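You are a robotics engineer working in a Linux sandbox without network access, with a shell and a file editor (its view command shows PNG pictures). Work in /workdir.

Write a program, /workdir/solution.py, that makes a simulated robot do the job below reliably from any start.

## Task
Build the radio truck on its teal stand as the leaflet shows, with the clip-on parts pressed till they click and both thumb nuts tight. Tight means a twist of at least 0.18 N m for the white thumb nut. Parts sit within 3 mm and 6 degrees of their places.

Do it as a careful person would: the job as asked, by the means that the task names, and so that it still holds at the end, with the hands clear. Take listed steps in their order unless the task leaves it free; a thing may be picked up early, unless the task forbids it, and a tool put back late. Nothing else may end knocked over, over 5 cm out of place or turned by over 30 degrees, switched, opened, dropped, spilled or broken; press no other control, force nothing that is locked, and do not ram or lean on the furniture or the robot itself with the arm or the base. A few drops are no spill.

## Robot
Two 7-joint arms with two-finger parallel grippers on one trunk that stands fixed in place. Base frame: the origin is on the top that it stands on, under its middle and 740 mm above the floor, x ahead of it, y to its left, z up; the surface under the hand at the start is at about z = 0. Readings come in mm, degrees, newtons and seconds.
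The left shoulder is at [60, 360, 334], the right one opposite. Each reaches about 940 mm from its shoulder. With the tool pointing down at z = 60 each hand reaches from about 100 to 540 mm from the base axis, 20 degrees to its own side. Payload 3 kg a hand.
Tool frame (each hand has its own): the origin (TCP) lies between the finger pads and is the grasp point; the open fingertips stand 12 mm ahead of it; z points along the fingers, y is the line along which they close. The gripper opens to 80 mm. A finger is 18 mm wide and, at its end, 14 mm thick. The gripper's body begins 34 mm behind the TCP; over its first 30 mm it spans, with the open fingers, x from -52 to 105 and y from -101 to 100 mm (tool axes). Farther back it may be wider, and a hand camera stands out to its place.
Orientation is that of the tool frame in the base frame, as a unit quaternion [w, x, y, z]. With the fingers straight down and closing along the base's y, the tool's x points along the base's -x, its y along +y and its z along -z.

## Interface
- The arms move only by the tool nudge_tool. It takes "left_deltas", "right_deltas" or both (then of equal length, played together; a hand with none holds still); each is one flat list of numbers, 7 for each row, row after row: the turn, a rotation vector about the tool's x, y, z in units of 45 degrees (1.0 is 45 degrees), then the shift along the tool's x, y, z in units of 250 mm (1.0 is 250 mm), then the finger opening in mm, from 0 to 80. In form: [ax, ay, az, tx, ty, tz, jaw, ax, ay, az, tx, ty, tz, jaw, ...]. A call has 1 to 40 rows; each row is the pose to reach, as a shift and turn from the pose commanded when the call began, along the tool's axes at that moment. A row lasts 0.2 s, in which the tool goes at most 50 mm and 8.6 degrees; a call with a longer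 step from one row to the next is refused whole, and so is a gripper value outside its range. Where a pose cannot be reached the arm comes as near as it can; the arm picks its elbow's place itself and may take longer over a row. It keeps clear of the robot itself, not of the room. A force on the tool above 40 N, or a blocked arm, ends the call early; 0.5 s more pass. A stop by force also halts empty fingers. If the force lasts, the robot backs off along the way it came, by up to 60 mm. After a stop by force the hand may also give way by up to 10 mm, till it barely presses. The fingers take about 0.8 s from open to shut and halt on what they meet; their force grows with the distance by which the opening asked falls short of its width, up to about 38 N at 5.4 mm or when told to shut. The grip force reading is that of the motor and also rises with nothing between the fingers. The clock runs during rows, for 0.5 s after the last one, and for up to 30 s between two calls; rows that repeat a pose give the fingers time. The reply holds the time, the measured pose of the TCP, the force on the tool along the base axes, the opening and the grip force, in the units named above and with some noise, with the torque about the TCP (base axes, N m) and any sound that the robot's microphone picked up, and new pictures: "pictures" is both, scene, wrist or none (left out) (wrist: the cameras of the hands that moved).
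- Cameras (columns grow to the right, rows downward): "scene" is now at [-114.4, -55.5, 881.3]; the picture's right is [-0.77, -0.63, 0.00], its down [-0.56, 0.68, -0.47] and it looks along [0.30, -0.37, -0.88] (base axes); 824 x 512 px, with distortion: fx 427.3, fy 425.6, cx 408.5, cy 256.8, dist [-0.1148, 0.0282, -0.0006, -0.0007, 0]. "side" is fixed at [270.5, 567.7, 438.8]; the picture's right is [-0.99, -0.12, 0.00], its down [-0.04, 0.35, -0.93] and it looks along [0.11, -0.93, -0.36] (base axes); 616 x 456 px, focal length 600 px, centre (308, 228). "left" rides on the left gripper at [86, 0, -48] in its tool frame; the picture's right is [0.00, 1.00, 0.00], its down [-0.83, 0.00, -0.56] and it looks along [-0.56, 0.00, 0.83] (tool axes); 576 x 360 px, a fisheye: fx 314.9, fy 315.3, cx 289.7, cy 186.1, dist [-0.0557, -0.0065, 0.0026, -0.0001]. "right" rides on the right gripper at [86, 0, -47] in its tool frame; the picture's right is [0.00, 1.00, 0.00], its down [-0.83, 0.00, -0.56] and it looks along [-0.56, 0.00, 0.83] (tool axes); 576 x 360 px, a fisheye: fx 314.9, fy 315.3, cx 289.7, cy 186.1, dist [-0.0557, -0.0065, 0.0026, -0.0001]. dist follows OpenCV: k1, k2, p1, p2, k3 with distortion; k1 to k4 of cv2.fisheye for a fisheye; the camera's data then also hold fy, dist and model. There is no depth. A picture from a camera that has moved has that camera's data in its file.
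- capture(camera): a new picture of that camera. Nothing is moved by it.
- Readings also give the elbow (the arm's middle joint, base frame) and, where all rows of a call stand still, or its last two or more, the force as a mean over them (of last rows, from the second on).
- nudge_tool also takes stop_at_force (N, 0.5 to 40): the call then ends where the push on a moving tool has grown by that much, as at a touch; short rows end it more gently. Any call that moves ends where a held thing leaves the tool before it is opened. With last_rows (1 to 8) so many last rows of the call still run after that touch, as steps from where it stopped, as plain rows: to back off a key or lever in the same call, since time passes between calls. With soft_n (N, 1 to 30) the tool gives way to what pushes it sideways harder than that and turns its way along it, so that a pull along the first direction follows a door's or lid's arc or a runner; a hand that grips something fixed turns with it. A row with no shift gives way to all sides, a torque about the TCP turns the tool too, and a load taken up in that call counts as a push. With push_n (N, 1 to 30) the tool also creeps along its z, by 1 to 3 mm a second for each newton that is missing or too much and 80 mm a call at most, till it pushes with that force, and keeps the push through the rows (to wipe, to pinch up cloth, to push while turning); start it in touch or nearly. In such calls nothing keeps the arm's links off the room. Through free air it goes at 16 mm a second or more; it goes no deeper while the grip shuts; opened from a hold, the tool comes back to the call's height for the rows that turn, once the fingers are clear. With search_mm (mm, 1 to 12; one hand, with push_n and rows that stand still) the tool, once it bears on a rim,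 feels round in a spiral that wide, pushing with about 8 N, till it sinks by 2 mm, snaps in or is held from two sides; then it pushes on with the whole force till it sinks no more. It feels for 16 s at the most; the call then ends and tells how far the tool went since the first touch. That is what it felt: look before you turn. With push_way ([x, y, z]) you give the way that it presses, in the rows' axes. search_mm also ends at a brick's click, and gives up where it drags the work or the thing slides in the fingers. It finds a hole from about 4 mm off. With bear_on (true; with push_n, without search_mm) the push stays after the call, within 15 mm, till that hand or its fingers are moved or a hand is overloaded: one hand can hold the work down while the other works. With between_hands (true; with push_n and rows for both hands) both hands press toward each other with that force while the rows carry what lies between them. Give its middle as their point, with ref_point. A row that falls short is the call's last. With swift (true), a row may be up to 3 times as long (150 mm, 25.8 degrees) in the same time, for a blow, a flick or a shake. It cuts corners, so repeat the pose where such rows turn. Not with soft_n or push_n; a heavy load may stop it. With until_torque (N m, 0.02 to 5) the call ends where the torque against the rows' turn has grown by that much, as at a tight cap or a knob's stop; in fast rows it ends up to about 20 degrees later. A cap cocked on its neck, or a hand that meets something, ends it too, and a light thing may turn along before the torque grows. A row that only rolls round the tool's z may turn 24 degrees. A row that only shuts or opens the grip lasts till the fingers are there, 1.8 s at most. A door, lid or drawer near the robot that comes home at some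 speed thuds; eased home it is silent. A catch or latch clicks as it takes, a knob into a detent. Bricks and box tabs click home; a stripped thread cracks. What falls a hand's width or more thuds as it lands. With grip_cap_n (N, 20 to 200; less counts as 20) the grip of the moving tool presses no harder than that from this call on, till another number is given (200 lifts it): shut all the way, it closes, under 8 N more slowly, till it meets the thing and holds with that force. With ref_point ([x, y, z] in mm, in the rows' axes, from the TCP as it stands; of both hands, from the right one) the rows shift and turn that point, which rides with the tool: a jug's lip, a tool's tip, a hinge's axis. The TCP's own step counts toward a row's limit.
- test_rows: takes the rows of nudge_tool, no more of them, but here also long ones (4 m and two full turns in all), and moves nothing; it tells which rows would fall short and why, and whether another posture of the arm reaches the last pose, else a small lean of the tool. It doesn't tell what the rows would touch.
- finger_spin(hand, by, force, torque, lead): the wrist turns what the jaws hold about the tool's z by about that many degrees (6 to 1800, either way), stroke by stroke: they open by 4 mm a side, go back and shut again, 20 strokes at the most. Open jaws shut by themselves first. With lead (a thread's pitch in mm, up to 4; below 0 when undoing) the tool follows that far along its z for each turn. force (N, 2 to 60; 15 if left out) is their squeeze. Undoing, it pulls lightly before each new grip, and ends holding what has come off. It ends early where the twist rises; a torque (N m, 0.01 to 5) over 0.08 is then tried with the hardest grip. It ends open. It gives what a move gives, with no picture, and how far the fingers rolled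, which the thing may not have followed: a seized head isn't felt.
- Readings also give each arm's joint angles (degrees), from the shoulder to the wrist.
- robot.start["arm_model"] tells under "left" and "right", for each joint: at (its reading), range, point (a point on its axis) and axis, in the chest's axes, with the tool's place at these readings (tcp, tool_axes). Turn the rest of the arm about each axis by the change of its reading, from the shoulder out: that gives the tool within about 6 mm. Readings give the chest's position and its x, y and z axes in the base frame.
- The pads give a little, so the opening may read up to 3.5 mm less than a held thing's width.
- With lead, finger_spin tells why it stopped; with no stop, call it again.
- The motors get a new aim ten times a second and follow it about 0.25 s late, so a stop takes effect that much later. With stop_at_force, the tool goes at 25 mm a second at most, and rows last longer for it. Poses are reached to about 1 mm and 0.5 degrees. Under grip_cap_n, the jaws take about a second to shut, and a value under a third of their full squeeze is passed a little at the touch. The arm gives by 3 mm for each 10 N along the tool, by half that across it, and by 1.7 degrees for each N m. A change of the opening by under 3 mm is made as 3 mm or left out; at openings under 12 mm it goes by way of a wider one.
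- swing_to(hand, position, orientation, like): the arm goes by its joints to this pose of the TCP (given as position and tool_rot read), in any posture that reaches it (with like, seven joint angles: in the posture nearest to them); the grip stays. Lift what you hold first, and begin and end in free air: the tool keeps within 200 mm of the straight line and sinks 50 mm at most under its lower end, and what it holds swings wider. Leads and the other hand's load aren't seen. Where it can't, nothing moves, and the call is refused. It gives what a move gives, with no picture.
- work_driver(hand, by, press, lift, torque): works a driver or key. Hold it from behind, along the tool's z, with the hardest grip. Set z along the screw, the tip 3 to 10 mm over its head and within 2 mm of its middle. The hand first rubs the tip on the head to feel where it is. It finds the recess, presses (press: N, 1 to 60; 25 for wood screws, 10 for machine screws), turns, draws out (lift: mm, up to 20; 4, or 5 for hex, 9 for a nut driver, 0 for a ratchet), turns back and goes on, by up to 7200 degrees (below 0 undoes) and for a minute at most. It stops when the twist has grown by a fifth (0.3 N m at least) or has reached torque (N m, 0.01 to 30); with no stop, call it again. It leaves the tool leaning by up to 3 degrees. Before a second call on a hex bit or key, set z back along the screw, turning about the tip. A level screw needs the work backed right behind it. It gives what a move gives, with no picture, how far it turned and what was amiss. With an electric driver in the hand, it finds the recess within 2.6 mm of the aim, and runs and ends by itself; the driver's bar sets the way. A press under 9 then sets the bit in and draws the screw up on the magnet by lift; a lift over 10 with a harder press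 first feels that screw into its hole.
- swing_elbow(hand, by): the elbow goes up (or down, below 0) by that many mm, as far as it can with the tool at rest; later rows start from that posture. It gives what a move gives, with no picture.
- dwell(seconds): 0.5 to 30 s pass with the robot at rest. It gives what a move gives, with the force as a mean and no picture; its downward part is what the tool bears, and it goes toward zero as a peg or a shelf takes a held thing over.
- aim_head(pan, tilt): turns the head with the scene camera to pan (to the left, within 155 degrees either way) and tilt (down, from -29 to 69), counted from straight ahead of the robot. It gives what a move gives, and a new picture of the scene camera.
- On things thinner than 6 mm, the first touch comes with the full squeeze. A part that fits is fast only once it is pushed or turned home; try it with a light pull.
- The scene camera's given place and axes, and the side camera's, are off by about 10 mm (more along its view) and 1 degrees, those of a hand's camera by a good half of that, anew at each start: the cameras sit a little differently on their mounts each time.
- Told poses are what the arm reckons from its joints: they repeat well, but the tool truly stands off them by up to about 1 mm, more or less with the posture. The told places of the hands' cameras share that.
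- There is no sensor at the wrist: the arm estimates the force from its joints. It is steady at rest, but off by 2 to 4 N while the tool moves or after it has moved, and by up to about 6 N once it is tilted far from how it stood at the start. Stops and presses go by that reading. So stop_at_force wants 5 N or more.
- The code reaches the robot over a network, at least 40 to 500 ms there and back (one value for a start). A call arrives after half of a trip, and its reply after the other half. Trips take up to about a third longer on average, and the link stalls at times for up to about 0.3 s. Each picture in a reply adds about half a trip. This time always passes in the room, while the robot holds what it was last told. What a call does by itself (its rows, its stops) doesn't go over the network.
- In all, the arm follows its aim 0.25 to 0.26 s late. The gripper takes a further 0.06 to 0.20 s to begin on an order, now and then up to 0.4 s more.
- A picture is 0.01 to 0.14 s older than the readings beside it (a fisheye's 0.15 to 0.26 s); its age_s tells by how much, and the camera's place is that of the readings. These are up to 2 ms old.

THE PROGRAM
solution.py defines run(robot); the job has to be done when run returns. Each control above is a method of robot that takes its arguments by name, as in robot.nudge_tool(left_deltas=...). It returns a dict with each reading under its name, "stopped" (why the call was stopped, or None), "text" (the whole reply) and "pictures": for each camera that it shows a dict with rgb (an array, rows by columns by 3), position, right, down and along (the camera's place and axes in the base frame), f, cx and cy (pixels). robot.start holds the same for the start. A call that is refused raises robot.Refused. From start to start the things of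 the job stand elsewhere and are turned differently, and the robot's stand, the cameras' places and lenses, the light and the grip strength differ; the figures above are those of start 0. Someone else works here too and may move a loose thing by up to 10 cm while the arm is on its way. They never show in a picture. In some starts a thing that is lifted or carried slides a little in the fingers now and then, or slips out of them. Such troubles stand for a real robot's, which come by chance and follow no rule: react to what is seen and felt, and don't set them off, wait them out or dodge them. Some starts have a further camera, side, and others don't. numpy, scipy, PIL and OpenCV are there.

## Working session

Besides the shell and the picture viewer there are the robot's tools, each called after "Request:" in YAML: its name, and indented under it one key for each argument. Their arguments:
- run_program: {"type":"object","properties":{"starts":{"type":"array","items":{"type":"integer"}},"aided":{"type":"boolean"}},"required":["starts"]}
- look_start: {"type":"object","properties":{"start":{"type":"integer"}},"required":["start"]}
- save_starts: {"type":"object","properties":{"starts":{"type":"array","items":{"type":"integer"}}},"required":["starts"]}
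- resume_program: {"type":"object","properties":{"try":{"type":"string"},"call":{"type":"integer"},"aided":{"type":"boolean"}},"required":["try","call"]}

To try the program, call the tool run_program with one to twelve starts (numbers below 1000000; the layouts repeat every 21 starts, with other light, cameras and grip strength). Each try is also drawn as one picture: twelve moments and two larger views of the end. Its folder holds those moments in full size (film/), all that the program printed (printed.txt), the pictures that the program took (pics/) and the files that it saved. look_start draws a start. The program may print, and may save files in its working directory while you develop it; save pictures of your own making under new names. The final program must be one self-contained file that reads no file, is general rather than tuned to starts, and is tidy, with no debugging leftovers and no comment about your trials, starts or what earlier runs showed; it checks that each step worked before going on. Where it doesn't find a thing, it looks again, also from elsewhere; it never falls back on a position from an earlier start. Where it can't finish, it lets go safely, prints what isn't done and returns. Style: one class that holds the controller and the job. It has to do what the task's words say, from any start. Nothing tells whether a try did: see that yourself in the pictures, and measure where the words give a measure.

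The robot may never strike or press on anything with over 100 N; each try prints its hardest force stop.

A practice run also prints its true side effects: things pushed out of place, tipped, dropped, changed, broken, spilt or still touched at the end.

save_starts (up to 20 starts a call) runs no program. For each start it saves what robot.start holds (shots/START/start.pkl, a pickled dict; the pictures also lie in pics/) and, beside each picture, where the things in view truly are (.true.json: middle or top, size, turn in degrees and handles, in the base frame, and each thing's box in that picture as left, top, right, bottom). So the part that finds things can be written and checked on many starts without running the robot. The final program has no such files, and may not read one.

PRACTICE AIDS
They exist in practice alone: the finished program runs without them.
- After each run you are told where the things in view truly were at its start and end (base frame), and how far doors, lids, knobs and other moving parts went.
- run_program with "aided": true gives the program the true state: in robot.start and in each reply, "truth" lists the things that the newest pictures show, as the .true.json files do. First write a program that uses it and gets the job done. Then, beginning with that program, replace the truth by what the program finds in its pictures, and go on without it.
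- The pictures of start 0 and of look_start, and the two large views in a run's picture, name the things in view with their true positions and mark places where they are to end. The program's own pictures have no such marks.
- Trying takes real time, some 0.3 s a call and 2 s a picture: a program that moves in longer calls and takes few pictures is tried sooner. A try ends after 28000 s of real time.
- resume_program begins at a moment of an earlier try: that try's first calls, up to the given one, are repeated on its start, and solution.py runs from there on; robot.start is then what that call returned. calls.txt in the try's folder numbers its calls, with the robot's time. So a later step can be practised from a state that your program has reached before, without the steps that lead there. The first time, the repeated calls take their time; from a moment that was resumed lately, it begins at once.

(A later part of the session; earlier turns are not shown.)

```bash
cd /workdir; cat src/10_geo.py src/20_parts.py
```

```text
"""Builds the radio truck on its stand. Lengths are in mm, angles in degrees, forces in N."""
from types import SimpleNamespace as Record

import cv2
import numpy as np
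from numpy.linalg import inv, norm
from scipy.optimize import least_squares
from scipy.sparse.csgraph import dijkstra
from scipy.spatial import ConvexHull, cKDTree
from scipy.spatial.distance import cdist
from scipy.spatial.transform import Rotation


# ---------------------------------------------------------------- frames and solids

def shift(x=0.0, y=0.0, z=0.0):
    frame = np.eye(4)
    frame[:3, 3] = x, y, z
    return frame


def twist(vector):
    """The frame for a shift and a rotation vector."""
    frame = shift(*vector[:3])
    frame[:3, :3] = cv2.Rodrigues(np.radians(np.array(vector[3:6], float)))[0]
    return frame


def untwist(frame):
    return np.r_[frame[:3, 3], Rotation.from_matrix(frame[:3, :3]).as_rotvec(degrees=True)]


def turn(axis, angle):
    return twist([0, 0, 0] + [angle * (name == axis) for name in "xyz"])


def moved(frame, step):
    """The frame after a shift and a turn about its own origin, both along the base axes."""
    result = twist(step) @ shift(*-frame[:3, 3]) @ frame
    result[:3, 3] += frame[:3, 3]
    return result


def apply(frame, points):
    return np.asarray(points, float) @ frame[:3, :3].T + frame[:3, 3]


def unit(vectors):
    return vectors / (norm(vectors, axis=-1, keepdims=True) + 1e-12)


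def apart(one, other):
    """Distance and angle between two frames."""
    step = untwist(inv(one) @ other)
    return norm(step[:3]), norm(step[3:])


def box(x0, x1, y0, y1, z0, z1, colour):
    return np.array([[x, y, z] for x in (x0, x1) for y in (y0, y1) for z in (z0, z1)], float), colour


def slab(outline, y0, y1, colour):
    return np.array([[x, y, z] for x, z in outline for y in (y0, y1)], float), colour


def rod(start, end, radius, colour, end_radius=None):
    start, end = np.array(start, float), np.array(end, float)
    along = unit(end - start)
    across = unit(np.cross(along, [1, 0, 0] if abs(along[0]) < 0.9 else [0, 1, 0]))
    sides = 16 if radius < 8 else 28
    angles = (np.arange(sides) + 0.5) * 2 * np.pi / sides
    ring = np.outer(np.cos(angles), across) + np.outer(np.sin(angles), np.cross(along, across))
    ring *= 1 + 3.3 / sides ** 2
    return np.vstack([start + radius * ring, end + (end_radius or radius) * ring]), colour


def peg(x, y, z0, z1, radius, colour, end_radius=None):
    return rod((x, y, z0), (x, y, z1), radius, colour, end_radius)


def disc(y0, y1, z, radius, colour, end_radius=None):
    return rod((0, y0, z), (0, y1, z), radius, colour, end_radius)


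def thinned_points(points, spacing):
    return points[np.unique((points / spacing).round(), axis=0, return_index=True)[1]]


def make_hull(solids):
    """The face planes of a union of convex solids, and a ball round them."""
    faces = [ConvexHull(corners).equations for corners, _ in solids]
    planes = [each[np.unique(each.round(4) + 0.0, axis=0, return_index=True)[1]] for each in faces]
    corners = np.vstack([corners for corners, _ in solids])
    middle = (corners.min(0) + corners.max(0)) / 2
    return Record(planes=np.vstack(planes), first=np.cumsum([0] + [len(each) for each in planes[:-1]]), corners=corners,
                  colours=np.array([colour for _, colour in solids]), middle=middle,
                  radius=norm(corners - middle, axis=1).max())


def make_shape(solids, spacing=1.5):
    """A hull with points along its outer edges and points over its skin."""
    shape, edges, skin = make_hull(solids), [], []
    for index, (corners, _) in enumerate(solids):
        hull = ConvexHull(corners)
        faces = hull.equations
        for face, neighbours in enumerate(hull.neighbors):
            a, b, c = corners[hull.simplices[face]]
            count = int(max(norm(b - a), norm(c - a), norm(c - b)) / 2.0) + 1
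            u, v = np.nonzero(np.add.outer(np.arange(count + 1), np.arange(count + 1)) <= count)
            skin.append(a + np.outer(u / count, b - a) + np.outer(v / count, c - a))
            for opposite, other in enumerate(neighbours):
                if other > face and faces[face, :3] @ faces[other, :3] < 0.9999:
                    start, end = corners[np.delete(hull.simplices[face], opposite)]
                    count = max(1, round(norm(end - start) / spacing))
                    rest = np.r_[unit(end - start), faces[face, :3], faces[other, :3], index]
                    points = start + np.outer((np.arange(count) + 0.5) / count, end - start)
                    edges.append(np.c_[points, np.tile(rest, (count, 1))])
    edges, skin = np.vstack(edges), np.vstack(skin[::-1])
    points, left, right, owner = edges[:, :3], edges[:, 6:9], edges[:, 9:12], edges[:, 12].astype(int)
    inside = depths(shape, points)
    inside[np.arange(len(points)), owner] = 1
    keep = inside.min(1) > -0.05
    alike = shape.colours[owner][:, None] == shape.colours
    for one, other in ((left, right), (right, left)):
        flush = ((depths(shape, points + 0.3 * other - 0.1 * one) < 0) & alike).any(1)
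        keep &= ~(flush & (depths(shape, points + 0.3 * other + 0.2 * one).min(1) > 0))
    shape.edges, shape.tangents, shape.left, shape.right = points[keep], edges[keep, 3:6], left[keep], right[keep]
    shape.sharp = (shape.left * shape.right).sum(1) < 0.85
    skin = thinned_points(skin, 2.5)
    shape.skin = skin[depths(shape, skin).min(1) > -0.5]
    return shape


def depths(shape, points):
    """For each point and solid, how far the point is outside (below 0: inside)."""
    return np.maximum.reduceat(points @ shape.planes[:, :3].T + shape.planes[:, 3], shape.first, axis=1)


def cast(shape, origins, ways):
    """For each ray and solid, how far along the ray it enters and leaves."""
    slope = (ways @ shape.planes[:, :3].T).astype(np.float32)
    slope[abs(slope) < 1e-7] = 1e-7
    reach = -(np.atleast_2d(origins) @ shape.planes[:, :3].T + shape.planes[:, 3]).astype(np.float32) / slope
    return (np.maximum.reduceat(np.where(slope < 0, reach, -1e9), shape.first, axis=1),
            np.minimum.reduceat(np.where(slope > 0, reach, 1e9), shape.first, axis=1))


def hidden(shape, frame, points, eye):
    """Which points the shape, standing at the frame, hides from the eye."""
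    points, eye = apply(inv(frame), points), apply(inv(frame), eye)
    ways = unit(eye - points)
    near = np.flatnonzero(norm(np.cross(shape.middle - eye, ways), axis=1) < shape.radius)
    result = np.zeros(len(points), bool)
    if len(near):
        enter, leave = cast(shape, points[near], ways[near])
        before = enter < norm(eye - points[near], axis=1)[:, None]
        result[near] = ((leave - np.maximum(enter, 0) > 0.4) & before).any(1)
    return result


def outline(shape, frame, eye, most=700):
    """Points and directions (base frame) of the edges that the shape shows to the eye."""
    ways = apply(inv(frame), eye) - shape.edges
    left, right = (ways * shape.left).sum(1) > 0, (ways * shape.right).sum(1) > 0
    shown = np.flatnonzero((left ^ right) | (left & right & shape.sharp))
    shown = shown[np.unique(np.linspace(0, len(shown) - 1, most).astype(int))]
    points = apply(frame, shape.edges[shown])
    free = ~hidden(shape, frame, points, eye)
    return points[free], shape.tangents[shown[free]] @ frame[:3, :3].T


# ---------------------------------------------------------------- the kit (x to the truck's front, z up)

BOTH = (-1, 1)


def stud(x, y, z):
    return peg(x, y, z, z + 3.6, 2.9, "stud")


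def hoop(x, y, z0, z1, radius, colour):
    """Two legs and a top bar with rounded corners."""
    solids = [rod((x, 4 - y, z1), (x, y - 4, z1), radius, colour)]
    for s in BOTH:
        solids += [peg(x, s * y, z0, z1 - 4, radius, colour),
                   rod((x, s * (y + 0.2), z1 - 4.8), (x, s * (y - 4.8), z1 + 0.2), radius, colour)]
    return solids


def sockets(y):
    return [peg(0, s * y, -0.1, 1, 3.1, "hole") for s in BOTH]


def stand_solids():
    return ([box(-59.7, 59.7, -39.8, 39.8, 0, 5.6, "teal"), box(-41.7, 41.7, -18.8, 18.8, 5.6, 33, "teal"),
             peg(-25, 0, 33, 39.8, 4.9, "metal"), peg(25, 0, 33, 39.8, 2.9, "metal")]
            + [peg(s * 53, t * 33, 5.6, 6.6, 2.7, "metal") for s in BOTH for t in BOTH])


def chassis_solids():
    solids = [box(-117.9, 117.9, -25.9, 25.9, 0, 8, "grey"), peg(-25, 0, -0.1, 8.1, 5.3, "hole"),
              peg(25, 0, -0.1, 8.1, 3.3, "hole")]
    for s in BOTH:
        solids += [peg(s * 90, 0, 8, 64.5, 2.9, "metal"), stud(-57.6, s * 7, 8), stud(37, s * 9, 8),
                   box(-60, 60, s * 23.1, s * 25.9, 8, 12, "grey"), box(-36, 16.5, s * 14.3, s * 17, 8, 13, "grey"),
                   box(s * 23.8 - 9.7, s * 26.3 - 9.7, -17, 17, 8, 13, "grey")]
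        for t in BOTH:
            solids += [stud(s * 110, t * 12, 8)]
            solids += [box(s * 72 + u * 3.4, s * 72 + u * 12, t * 23.1, t * 25.9, 8, 27.8, "grey") for u in BOTH]
    return solids


def body_solids():
    solids = [box(-115.6, 113.4, -27.7, 27.7, 5, 13.8, "red"), box(-30.8, 32.8, -23.6, 23.6, 13.8, 15.5, "black"),
              box(41, 113.4, -27.7, 27.7, 13.8, 31, "red"), peg(-90, 0, 0, 13.9, 3.6, "hole"),
              peg(90, 0, 0, 31.1, 3.6, "hole")]
    for s in BOTH:
        solids += [stud(-48, s * 12, 13.8), stud(-9.6, s * 9, 15.5), stud(53.2, s * 16, 31)]
    return solids


def axle_solids(geared):
    solids = [disc(-27, 27, 0, 3, "metal")] + [disc(14.4, 19.2, 0, 8.5, "orange")] * geared
    for s in BOTH:
        solids += [disc(s * 35, s * 51.2, 0, 27.6, "black"), disc(s * 32.1, s * 35, 0, 23.9, "black", 27.6),
                   disc(s * 51.2, s * 54, 0, 27.6, "black", 23.9), disc(s * 31.8, s * 54.3, 0, 16.9, "yellow"),
                   disc(s * 26.8, s * 32, 0, 3.2, "yellow", 9.2)]
    return solids


SOLIDS = {
    "stand": stand_solids(),
    "chassis": chassis_solids(),
    "motor": [box(-8.8, 8.8, -13, 13, 0, 4.8, "metal"), disc(-7.8, 11.6, 11.2, 8.4, "metal"),
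              disc(-12.8, -7.8, 11.2, 8.4, "blue"), disc(12.4, 19.6, 11.2, 5.4, "brass")],
    "battery": [box(-22.6, 22.6, -13.1, 13.1, 0.4, 16.2, "green")],
    "receiver": [box(-10.8, 10.8, -15.8, 15.8, 0, 16, "blue")]
                + [box(-7.2, 7.2, y - 1.1, y + 1.1, 15, 16.2, "hole") for y in (-9, -3, 3, 9)] + sockets(9),
    "geared axle": axle_solids(True),
    "plain axle": axle_solids(False),
    "bumper": [box(-8, 8, -26, 26, 0, 12, "black"), box(-16.3, -8, -28.8, 28.8, 0, 12.6, "black")]
              + [box(-16.7, -15, s * 15.7, s * 26.3, 2.5, 9, "red") for s in BOTH] + sockets(12),
    "bull bar": [box(-8, 8, -25.9, 25.9, 0, 8, "metal"), box(8, 16.8, -28.6, 28.6, 0, 12.5, "metal")]
                + hoop(12.8, 17.1, 12.5, 35.3, 2.5, "metal") + sockets(12),
    "body": body_solids(),
    "spare wheel": [peg(0, 0, 3, 15, 26.8, "black"), peg(0, 0, 0, 3, 24, "black", 26.8),
                    peg(0, 0, 15, 17.9, 26.8, "black", 24), peg(0, 0, -0.1, 18.1, 16.4, "yellow"),
                    peg(0, 0, -0.2, 18.2, 3.6, "hole")],
    "nut": [peg(0, 0, 0, 13.6, 12.9, "white"), peg(0, 0, -0.1, 13.7, 4.9, "brass"), peg(0, 0, -0.2, 13.8, 3.1, "hole")],
    "roll bar": [box(-8.8, 8.8, -26.8, 26.8, 0, 7.9, "black")] + hoop(0, 22, 7.9, 55, 3.3, "black") + sockets(12),
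    "seat": [box(-12.9, 12.9, -16.9, 16.9, 0, 11.6, "yellow"),
             slab([(-12.5, 11.6), (-5, 11.6), (-8.8, 32), (-14.9, 32)], -16.6, 16.6, "yellow")] + sockets(9),
    "exhaust": [peg(0, 0, 0, 26.4, 7, "metal"), peg(0, 0, 26.4, 28.8, 7, "metal", 4.1), peg(0, 0, 28.8, 41.9, 4.1, "metal"),
                peg(0, 0, -0.1, 1, 3.1, "hole")],
    "aerial": [peg(0, 0, 0, 17.4, 6.9, "orange"), peg(0, 0, 17.4, 82.6, 1.3, "orange"), peg(0, 0, 82.6, 91.2, 2.9, "orange")],
    "cab": [slab([(-34.7, 0), (34.7, 0), (34.7, 22.5), (23.2, 48.3), (-34.7, 48.3)], -26.8, 26.8, "red")]
           + [stud(0, s * 15.8, 48.3) for s in BOTH],
    "beacon": [peg(0, 0, 0, 12, 7.3, "amber"), peg(0, 0, 12, 15.4, 7.3, "amber", 6)],
}


def spins(axis, count):
    return np.array([turn(axis, 360 * index / count) for index in range(count)])


def flipped(frames, flip):
    return np.concatenate([frames, frames @ flip])


SYMMETRIES = dict.fromkeys(SOLIDS, spins("z", 1))
SYMMETRIES.update(dict.fromkeys(("battery", "receiver", "roll bar"), spins("z", 2)))
SYMMETRIES.update(dict.fromkeys(("exhaust", "aerial", "beacon"), spins("z", 24)))
SYMMETRIES.update({kind: flipped(spins("z", 24), shift(z=height) @ turn("y", 180))
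                   for kind, height in (("spare wheel", 17.9), ("nut", 13.6))})
SYMMETRIES.update({"geared axle": spins("y", 24), "plain axle": flipped(spins("y", 24), turn("z", 180))})


def hand_solids(opening):
    """The fingers, the gripper's body and its camera in the tool frame."""
    solids = []
    for s in BOTH:
        y0, y1 = s * opening / 2, s * (opening / 2 + 14)
        knuckle = box(-11, 11, y0 + s * 2, y1 + s * 12, -36, -22, "")[0]
        solids += [box(-9, 9, y0, y1, -6, 12, "finger"), (np.vstack([box(-9, 9, y0, y1, -6, -5, "")[0], knuckle]), "finger")]
    return solids + [slab([(-19, -33), (19, -33), (32, -62), (32, -110), (-32, -110), (-32, -62)], -103, 103, "palm"),
                     box(-53, -28, -16, 16, -83, -41, "palm"), peg(0, 0, -260, -100, 52, "palm"),
                     slab([(71, -64), (92, -44), (113, -65), (92, -85)], -17, 17, "camera"),
                     rod((28, 0, -93), (78, 0, -71), 9, "camera")]


def mount_solids():
    """The fixed parts of the robot: the feet of the arms, and the head's mast with its clamp."""
    solids = [box(-80, 105, -34, 34, 70, 115, ""), peg(10, 0, 0, 70, 48, ""), box(0, 85, -27, 27, 0, 12, ""),
              rod((-30, 0, 100), (-170, 0, 860), 40, ""),
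              peg(-140, 0, 820, 980, 90, "")]
    for s in BOTH:
        solids += [peg(60, s * 360, 0, 140, 78, "", 62), peg(60, s * 360, 140, 290, 62, ""),
                   slab([(-100, 0), (60, 0), (60, 140), (-100, 70)], s * 265, s * 455, "")]
    return solids


def plinth_solids():
    """The space round the feet of the arms that a carried part must keep out of."""
    return [box(-100, 160, s * 260, s * 460, 0, 160, "") for s in BOTH]


def easel_solids(feet):
    """Leaflets that lean back from their feet (x, and the span in y), with their props."""
    return [slab([(x, 0), (x + 165, 268), (x + 400, 268), (x + 400, 0)], y0, y1, "") for x, y0, y1 in feet]


# In the leaflet's order: each part, what it goes on, and where on that.
STEPS = (("chassis", "stand", (0, 0, 33.5)), ("motor", "chassis", (-57.6, 0, 8)), ("battery", "chassis", (-9.7, 0, 8)),
         ("receiver", "chassis", (37, 0, 8)), ("geared axle", "chassis", (-72, 0, 19)), ("plain axle", "chassis", (72, 0, 19)),
         ("bumper", "chassis", (-110, 0, 8)), ("bull bar", "chassis", (110, 0, 8)), ("body", "chassis", (0, 0, 24)),
         ("spare wheel", "body", (-90, 0, 13.8)), ("nut", "chassis", (-90, 0, 55.7)), ("nut", "chassis", (90, 0, 55)),
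         ("roll bar", "body", (-48, 0, 13.8)), ("seat", "body", (-9.6, 0, 15.5)), ("exhaust", "body", (53.2, -16, 31)),
         ("aerial", "body", (53.2, 16, 31)), ("cab", "body", (1, 0, 13.8)), ("beacon", "cab", (0, -15.8, 48.3)),
         ("beacon", "cab", (0, 15.8, 48.3)))
STUDDED = ("motor", "receiver", "bumper", "bull bar", "roll bar", "seat", "exhaust", "aerial", "beacon")
```

```bash
cd /workdir; cat src/30_vision.py src/40_kin.py
```

```text
# ---------------------------------------------------------------- pictures

def grey_of(rgb):
    """The colour that the grey table has in a picture."""
    pixels = rgb[::4, ::4].reshape(-1, 3) + np.float32(1)
    shares = pixels / pixels.mean(1, keepdims=True)
    plain = np.ptp(shares, axis=1) <= max(0.45, np.percentile(np.ptp(shares, axis=1), 20))
    return np.median(shares[plain], 0) * np.median(pixels[plain])


def make_view(picture, correction):
    """A picture with its lens and its camera's frame, as told and as corrected."""
    told = shift(*picture["position"])
    u, _, v = np.linalg.svd(np.array([picture["right"], picture["down"], picture["along"]], float).T)
    told[:3, :3] = u @ v
    rgb = np.asarray(picture["rgb"])
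    smooth = cv2.GaussianBlur(rgb.astype(np.float32), (0, 0), 0.6)
    return Record(rgb=rgb, smooth=smooth, grey=grey_of(rgb), told=told, frame=told @ correction, blockers=[], fields={},
                  focal=np.array([picture["f"], picture.get("fy", picture["f"])]),
                  centre=np.array([picture["cx"], picture["cy"]]), bend=np.array(picture["dist"], float))


def bent(view, angle):
    k, square = view.bend, angle * angle
    return 1 + square * (k[0] + square * (k[1] + square * (k[2] + square * k[3])))


def project(view, points):
    """Pixels of points in a hand camera's fisheye picture."""
    local = (points - view.frame[:3, 3]) @ view.frame[:3, :3]
    radius = np.hypot(local[..., 0], local[..., 1]) + 1e-9
    angle = np.minimum(np.arctan2(radius, local[..., 2]), 1.45)
    return local[..., :2] * (angle * bent(view, angle) / radius)[..., None] * view.focal + view.centre


def rays(view, pixels):
    flat = (np.asarray(pixels, float) - view.centre) / view.focal
    radius = norm(flat, axis=-1) + 1e-9
    angle = radius
    for _ in range(10):
        angle = radius / bent(view, angle)
    local = np.concatenate([flat * (np.sin(angle) / radius)[..., None], np.cos(angle)[..., None]], -1)
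    return local @ view.frame[:3, :3].T


def on_level(view, pixels, height):
    ways = rays(view, pixels)
    return view.frame[:3, 3] + ways * ((height - view.frame[2, 3]) / ways[..., 2:])


def in_picture(view, pixels, margin=3):
    height, width = view.rgb.shape[:2]
    x, y = abs(pixels[..., 0] - width / 2), abs(pixels[..., 1] - height / 2)
    return (x < width / 2 - margin) & (y < height / 2 - margin) & (x * x + y * y < (0.545 * width - margin) ** 2)


def sample(image, pixels):
    pixels = np.asarray(pixels, np.float32)
    flat = pixels.reshape(-1, pixels.shape[-2], 2)
    values = cv2.remap(image, flat[..., 0], flat[..., 1], cv2.INTER_LINEAR, borderMode=cv2.BORDER_REPLICATE)
    return values.reshape(pixels.shape[:-1] + image.shape[2:])


def seen_edges(view, shape, frame, others=(), most=700):
    """The shape's edges that this picture shows past the fingers and the other (shape, frame) pairs."""
    eye = view.frame[:3, 3]
    points, tangents = outline(shape, frame, eye, most)
    keep = np.flatnonzero(in_picture(view, project(view, points), 5))
    for other, place in list(view.blockers) + list(others):
        keep = keep[~hidden(other, place, points[keep], eye)]
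    return points[keep], tangents[keep]


def find_edges(view, points, tangents, reach):
    """For each edge point: pixels to the picture's nearest edge, how sure that is, and pixels per mm of motion."""
    pixels = project(view, points)
    along = unit(project(view, points + 0.1 * tangents) - pixels)
    across = along[:, ::-1] * [-1, 1]
    gain = np.stack([((project(view, points + 0.05 * way) - pixels) * across).sum(1) / 0.05 for way in np.eye(3)], 1)
    steps = np.arange(-reach - 1, reach + 1.01, 0.5)
    line = pixels[:, None] + across[:, None] * steps[:, None]
    profile = sum(sample(view.smooth, line + k * along[:, None]) for k in (-1.2, 0, 1.2)) / 3
    slope = norm(profile[:, 2:] - profile[:, :-2], axis=2)
    middle = slope[:, 1:-1]
    merit = np.sqrt(middle) * (middle >= slope[:, :-2]) * (middle >= slope[:, 2:]) * np.exp(-(steps[2:-2] / reach) ** 2)
    best, rows = merit.argmax(1) + 1, np.arange(len(points))
    before, peak, after = slope[rows, best - 1], slope[rows, best], slope[rows, best + 1]
    offset = steps[best + 1] + 0.25 * (before - after) / np.minimum(before - 2 * peak + after, -1e-6)
    found = (merit.max(1) > 0) & in_picture(view, pixels, reach + 2)
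    return np.where(found, offset, 0), found * peak ** 2 / (peak ** 2 + 49), gain


def robust_step(slopes, offsets, weights, stiffness, pull, reach):
    """Least-squares step that discounts stray edges and is held back by a prior."""
    step = np.zeros(slopes.shape[1])
    for _ in range(6):
        weight = weights / (1 + ((offsets - slopes @ step) / max(0.5, reach / 4)) ** 2) ** 2
        step = np.linalg.solve(slopes.T @ (slopes * weight[:, None]) + stiffness,
                               slopes.T @ (weight * offsets) + stiffness @ pull)
    return step


def fit(views, members, frame, spread, axes=np.eye(3), others=(), reaches=(5, 3, 2, 2, 1.5)):
    """Moves a rigid group of (shape, offset) members till its edges lie on the pictures' edges.

    spread says how far the frame may be off, in shifts along and turns about the given axes."""
    basis = np.kron(np.eye(2), axes)
    stiffness = 3 * basis @ np.diag(np.array(spread, float) ** -2) @ basis.T
    start, edges = frame, []
    for index, reach in enumerate(reaches):
        if index % 2 == 0:
            edges = []
            for view in views:
                for shape, offset in members:
                    rest = [(s, frame @ o) for s, o in members if o is not offset] + list(others)
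                    points, tangents = seen_edges(view, shape, frame @ offset, rest)
                    if len(points):
                        edges.append((view, apply(inv(frame), points), tangents @ frame[:3, :3]))
        if not edges:
            return frame
        rows = []
        for view, points, tangents in edges:
            points = apply(frame, points)
            zoom = np.clip(230 / norm(points.mean(0) - view.frame[:3, 3]), 1, max(1, reach / 2))
            offsets, weights, gain = find_edges(view, points, tangents @ frame[:3, :3].T, round(2 * reach * zoom) / 2)
            rows.append(np.c_[gain, np.radians(np.cross(points - frame[:3, 3], gain)), offsets, weights])
        rows = np.vstack(rows)
        pull = np.r_[start[:3, 3] - frame[:3, 3], untwist(start @ inv(frame))[3:]]
        frame = moved(frame, robust_step(rows[:, :6], rows[:, 6], rows[:, 7], stiffness, pull, reach))
    return frame


def edge_field(image, floor=1.5):
    """Per pixel, how surely a thin edge passes, as a vector at twice the angle of its normal."""
    dx, dy = cv2.Sobel(image, cv2.CV_32F, 1, 0, scale=1 / 8), cv2.Sobel(image, cv2.CV_32F, 0, 1, scale=1 / 8)
    mix = np.full((1, 3), 1 / 3, np.float32)
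    xx, yy, xy = (cv2.GaussianBlur(cv2.transform(a * b, mix), (0, 0), 0.7) for a, b in ((dx, dx), (dy, dy), (dx, dy)))
    vectors = cv2.merge([xx - yy, 2 * xy])
    energy = cv2.magnitude(xx - yy, 2 * xy) + 1e-6
    slope = np.sqrt(energy)
    ridge = np.maximum(slope - 0.8 * cv2.GaussianBlur(slope, (0, 0), 3), 0) ** 2
    noise = max(0.5, floor * float(np.median(slope[::3, ::3]))) ** 2
    return vectors * (ridge / (ridge + noise) / energy)[..., None]


def field_of(view, blur=0.0):
    if blur not in view.fields:
        view.fields[blur] = cv2.GaussianBlur(field_of(view), (0, 0), blur) if blur else edge_field(view.smooth)
    return view.fields[blur]


def edge_support(view, points, tangents, blur=0.0, shifts=np.zeros((1, 3))):
    """For each shift and edge point, how well the picture bears that edge out (-1 to 1)."""
    along = unit(project(view, points + 0.1 * tangents) - project(view, points))
    wanted = np.c_[along[:, 1] ** 2 - along[:, 0] ** 2, -2 * along[:, 0] * along[:, 1]].astype(np.float32)
    pixels = project(view, points + shifts[:, None])
    return np.einsum("spk,pk->sp", sample(field_of(view, blur), pixels), wanted) * in_picture(view, pixels)


def support(views, shape, frame, others=()):
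    """The share of the shape's visible edges that the pictures bear out, and how many points that rests on."""
    values = [edge_support(view, *edges)[0] for view in views
              for edges in [seen_edges(view, shape, frame, others, 400)] if len(edges[0])]
    return (float(np.concatenate(values).mean()), sum(map(len, values))) if values else (0.0, 0)


def search(views, shape, frame, span, turns, others=(), step=1.5):
    """The best fitting frame among level shifts within the span and the given turns about the vertical."""
    line = np.arange(-span, span + 0.01, step)
    shifts = np.array([[x, y, 0] for x in line for y in line])
    middle = shift(*apply(frame, shape.middle))
    best = -np.inf, frame
    for angle in turns:
        place = middle @ turn("z", angle) @ inv(middle) @ frame
        total = np.zeros(len(shifts))
        for view in views:
            points, tangents = seen_edges(view, shape, place, others, 220)
            if len(points):
                blur = round(0.9 * step * view.focal[0] / norm(middle[:3, 3] - view.frame[:3, 3])) / 2
                total += edge_support(view, points, tangents, blur, shifts).sum(1) / (len(points) + 20)
        if total.max() > best[0]:
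            best = total.max(), shift(*shifts[total.argmax()]) @ place
    return best[1]



def teal_blob(rgb):
    """The pixels of the largest teal patch."""
    hue, colourful, bright = cv2.split(cv2.cvtColor(np.ascontiguousarray(rgb), cv2.COLOR_RGB2HSV))
    mask = ((abs(hue.astype(int) - 90) < 12) & (colourful > 85) & (bright > 20)).astype(np.uint8)
    count, labels, stats, _ = cv2.connectedComponentsWithStats(cv2.morphologyEx(mask, cv2.MORPH_OPEN, np.ones((3, 3))))
    return np.argwhere(labels == 1 + stats[1:, 4].argmax())[:, ::-1] if count > 1 else np.zeros((0, 2))


def head_ray(picture, pixel):
    lens = np.array([[picture["f"], 0, picture["cx"]], [0, picture.get("fy", picture["f"]), picture["cy"]], [0, 0, 1]])
    flat = cv2.undistortPoints(np.array([[pixel]], float), lens, np.array(picture.get("dist", [0] * 5), float))
    return np.r_[flat.ravel(), 1] @ np.array([picture["right"], picture["down"], picture["along"]])


def rough_mount(views, stand):
    """The camera's correction and the stand's frame that match the stand's teal outline in the pictures."""
    ways = np.array([[np.cos(angle), np.sin(angle)] for angle in np.arange(16) * np.pi / 8])
    blobs = [teal_blob(view.rgb) for view in views]
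    extents = [(blob @ ways.T).max(0) for blob in blobs]
    middle = np.median([on_level(view, blob.mean(0), 12) for view, blob in zip(views, blobs)], 0)

    def misfit(values):
        corners = apply(shift(*values[6:8]) @ turn("z", values[8]), stand.corners[:16])
        for view in views:
            view.frame = view.told @ twist(values)
        misses = [(project(view, corners) @ ways.T).max(0) - extent for view, extent in zip(views, extents)]
        return np.concatenate(misses + [values[:3] / 8, values[3:6]])

    best = min((least_squares(misfit, np.r_[np.zeros(6), middle[:2], yaw], loss="soft_l1") for yaw in (-150, -90, -30)),
               key=lambda result: result.cost).x
    return twist(best), shift(*best[6:8]) @ turn("z", best[8])


def fit_mount(views, shape, frame, correction, reaches=(6, 4, 3, 2, 2, 1.5)):
    """Refines the camera's correction and an upright shape's frame together, on the shape's edges."""
    stiffness = 3 * np.diag(np.array([6, 6, 6, 1, 1, 1, 20, 20, 0.5, 10.0]) ** -2)
    for reach in reaches:
        rows = []
        for view in views:
            view.frame = view.told @ correction
            points, tangents = seen_edges(view, shape, frame)
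            offsets, weights, gain = find_edges(view, points, tangents, reach)
            axes, turning = view.frame[:3, :3], np.radians(np.cross(points - view.frame[:3, 3], gain))
            yawing = np.radians(np.cross(points - frame[:3, 3], gain))[:, 2]
            rows.append(np.c_[-gain @ axes, -turning @ axes, gain, yawing, offsets, weights])
        rows, pull = np.vstack(rows), np.r_[-untwist(correction), 0, 0, -frame[2, 3], 0]
        step = robust_step(rows[:, :10], rows[:, 10], rows[:, 11], stiffness, pull, reach)
        correction, frame = correction @ twist(step), moved(frame, np.r_[step[6:9], 0, 0, step[9]])
    for view in views:
        view.frame = view.told @ correction
    return correction, frame

# ---------------------------------------------------------------- arm kinematics

DOWN = np.diag([-1.0, 1.0, -1.0, 1.0])
STYLES = ((0, 0), (-35, 0), (35, 0), (-70, 0), (70, 0), (20, 145), (-20, -145), (45, 100), (-45, -100),
          (100, -140), (-100, 140))


def make_chain(start, hand):
    model = start["arm_model"][hand]
    axes, chest = np.array(start["chest axes"], float).T, np.array(start["chest position"], float)
    tool = shift(*(axes @ model["tcp"] + chest))
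    tool[:3, :3] = Rotation.from_matrix(axes @ np.array(model["tool_axes"]).T).as_matrix()
    ways = unit(np.array(model["axis"]) @ axes.T)
    cross = np.array([np.cross(np.eye(3), way) for way in ways])
    return Record(at=np.array(model["at"]), limits=np.array(model["range"], float), axes=ways, tool=tool,
                  points=np.array(model["point"]) @ axes.T + chest, cross=cross, square=cross @ cross)


def links(chain, joints):
    """For each posture, how each link has moved from the model's posture."""
    angles = np.radians(np.atleast_2d(joints) - chain.at)[:, :, None, None]
    turns = np.eye(3) + np.sin(angles) * chain.cross + (1 - np.cos(angles)) * chain.square
    frames = np.zeros(turns.shape[:2] + (4, 4))
    frames[..., :3, :3], frames[..., 3, 3] = turns, 1
    frames[..., :3, 3] = chain.points - (turns @ chain.points[:, :, None])[..., 0]
    for joint in range(1, 7):
        frames[:, joint] = frames[:, joint - 1] @ frames[:, joint]
    return frames


def tool_of(chain, joints):
    return links(chain, joints)[:, 6] @ chain.tool


def solve(chain, goals, joints, like=None, rounds=30, margin=3):
    """Joint angles for each goal from those given, drawn toward a posture if asked, and the miss in mm."""
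    goals = np.reshape(goals, (-1, 4, 4))
    joints = np.array(np.broadcast_to(joints, (len(goals), 7)), float)
    for left in range(rounds, 0, -1):
        frames = links(chain, joints)
        tools = frames[:, 6] @ chain.tool
        ways = (frames[..., :3, :3] @ chain.axes[:, :, None])[..., 0]
        points = (frames[..., :3, :3] @ chain.points[:, :, None])[..., 0] + frames[..., :3, 3]
        slopes = np.concatenate([np.cross(ways, tools[:, None, :3, 3] - points) / 300, ways], 2)
        turns = Rotation.from_matrix(goals[:, :3, :3] @ tools[:, :3, :3].transpose(0, 2, 1)).as_rotvec()
        error = np.c_[(goals[:, :3, 3] - tools[:, :3, 3]) / 300, turns]
        pull = np.zeros_like(joints)
        if like is not None and left > 8:
            pull = np.radians(like - joints) * [0.06, 0.06, 0.6, 0.06, 0.09, 0.06, 0.02]
        normal = slopes.transpose(0, 2, 1) @ slopes + (0.02 if left > 8 else 1e-4) * np.eye(6)
        rest = error - (pull[:, None] @ slopes)[:, 0]
        step = pull + (slopes @ np.linalg.solve(normal, rest[..., None]))[..., 0]
        step *= np.minimum(1, 0.5 / (abs(step).max(1) + 1e-9))[:, None]
        joints = np.clip(joints + np.degrees(step), chain.limits[:, 0] + margin, chain.limits[:, 1] - margin)
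    return joints, 300 * norm(error, axis=1)


def seed_postures(chain, goals, styles):
    """For each goal and style (the elbow's swing, and the wrist's roll), a posture that is near the goal."""
    goals, (elbows, rolls) = np.repeat(goals, len(styles), 0), np.tile(styles, (len(goals), 1)).T
    wrist = goals[:, :3, 3] - 207 * goals[:, :3, 2] - chain.points[1]
    bearing = np.degrees(np.arctan2(wrist[:, 1], wrist[:, 0]))
    x, y = goals[:, :3, 0], goals[:, :3, 1]
    heading = np.degrees(np.arctan2(-x[:, 1] - y[:, 0], y[:, 1] - x[:, 0]))
    joints = np.where(rolls[:, None] == 0, [0.0, 10, 0, 125, 0, 40, 0], [0.0, 14, 0, 155, 0, -10, 0])
    joints[:, 0], joints[:, 2], joints[:, 4] = chain.axes[0, 2] * bearing - 0.8 * elbows, elbows, rolls
    joints[:, 6] = (chain.axes[0, 2] * (bearing - heading) - rolls + 225) % 360 - 225
    return joints


def strain(distance):
    """Roughly how awkward it is for an arm to work this far from its shoulder's axis."""
    return np.maximum(0, 330 - distance) / 80 + np.maximum(0, distance - 660) / 70


def arm_balls(chain):
    """Balls that cover the arm in the model's posture: link, centre and radius."""
    _, shoulder, upper, elbow, _, wrist, flange = chain.points
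    fore = chain.axes[4] * np.sign(chain.axes[4] @ (wrist - elbow))
    side, up = chain.axes[5] * chain.axes[0, 2], -chain.tool[:3, 2]
    knuckle = flange + 107 * up
    balls = [(0, shoulder + s * 68 * chain.axes[1], 62) for s in BOTH]
    balls += [(1, shoulder + share * (upper - shoulder), 62) for share in (0.3, 0.6)] + [(2, upper, 62)]
    balls += [(2, elbow + s * 62 * chain.axes[3], 60) for s in BOTH]
    balls += [(3, wrist - back * fore, 62) for back in (370, 300, 235)]
    balls += [(4, wrist - back * fore + out * side, radius)
              for back, out, radius in ((175, 30, 52), (135, 78, 42), (68, 80, 42), (0, 80, 50))]
    balls += [(5, wrist + 15 * side, 58), (5, knuckle + 38 * up, 50), (5, knuckle - 15 * up, 54)]
    hand = [(0, 0, -155, 50), (0, 0, -118, 50), (92, 0, -64, 27), (55, 0, -80, 18), (-40, 0, -62, 24)]
    hand += [(0, y, z, radius) for y in (-80, -40, 0, 40, 80) for z, radius in ((-54, 25), (-80, 31))]
    hand += [(0, y, -10, 24) for y in (-42, -14, 14, 42)]
    balls += [(6, apply(chain.tool, ball[:3]), ball[3]) for ball in hand]
    link, centre, radius = map(np.array, zip(*balls))
    return Record(link=link, centre=centre, radius=radius.astype(float))


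def ball_centres(chain, balls, joints):
    frames = links(chain, joints)[:, np.minimum(balls.link, 6)]
    return (frames[..., :3, :3] @ balls.centre[:, :, None])[..., 0] + frames[..., :3, 3]


def between(start, end, shares):
    """Frames along the straight way from one frame to another."""
    step = untwist(inv(start) @ end)
    return np.array([start @ twist(step * share) for share in shares])


def follow(chain, joints, frames):
    """The postures that the arm takes along these frames when it moves its joints least, and its misses."""
    postures, misses = [], []
    for frame in frames:
        joints, miss = solve(chain, frame, joints, rounds=4)
        postures.append(joints[0])
        misses.append(miss[0])
    return np.array(postures), np.array(misses)



def cover(points, size=24):
    """Centres and radii of balls that cover the points."""
    cells = np.unique(np.floor(points / size), axis=0, return_inverse=True)[1].ravel()
    groups = [points[cells == cell] for cell in range(cells.max() + 1)]
    centres = np.array([(group.min(0) + group.max(0)) / 2 for group in groups])
    return centres, np.array([norm(group - centre, axis=1).max() for group, centre in zip(groups, centres)])
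```

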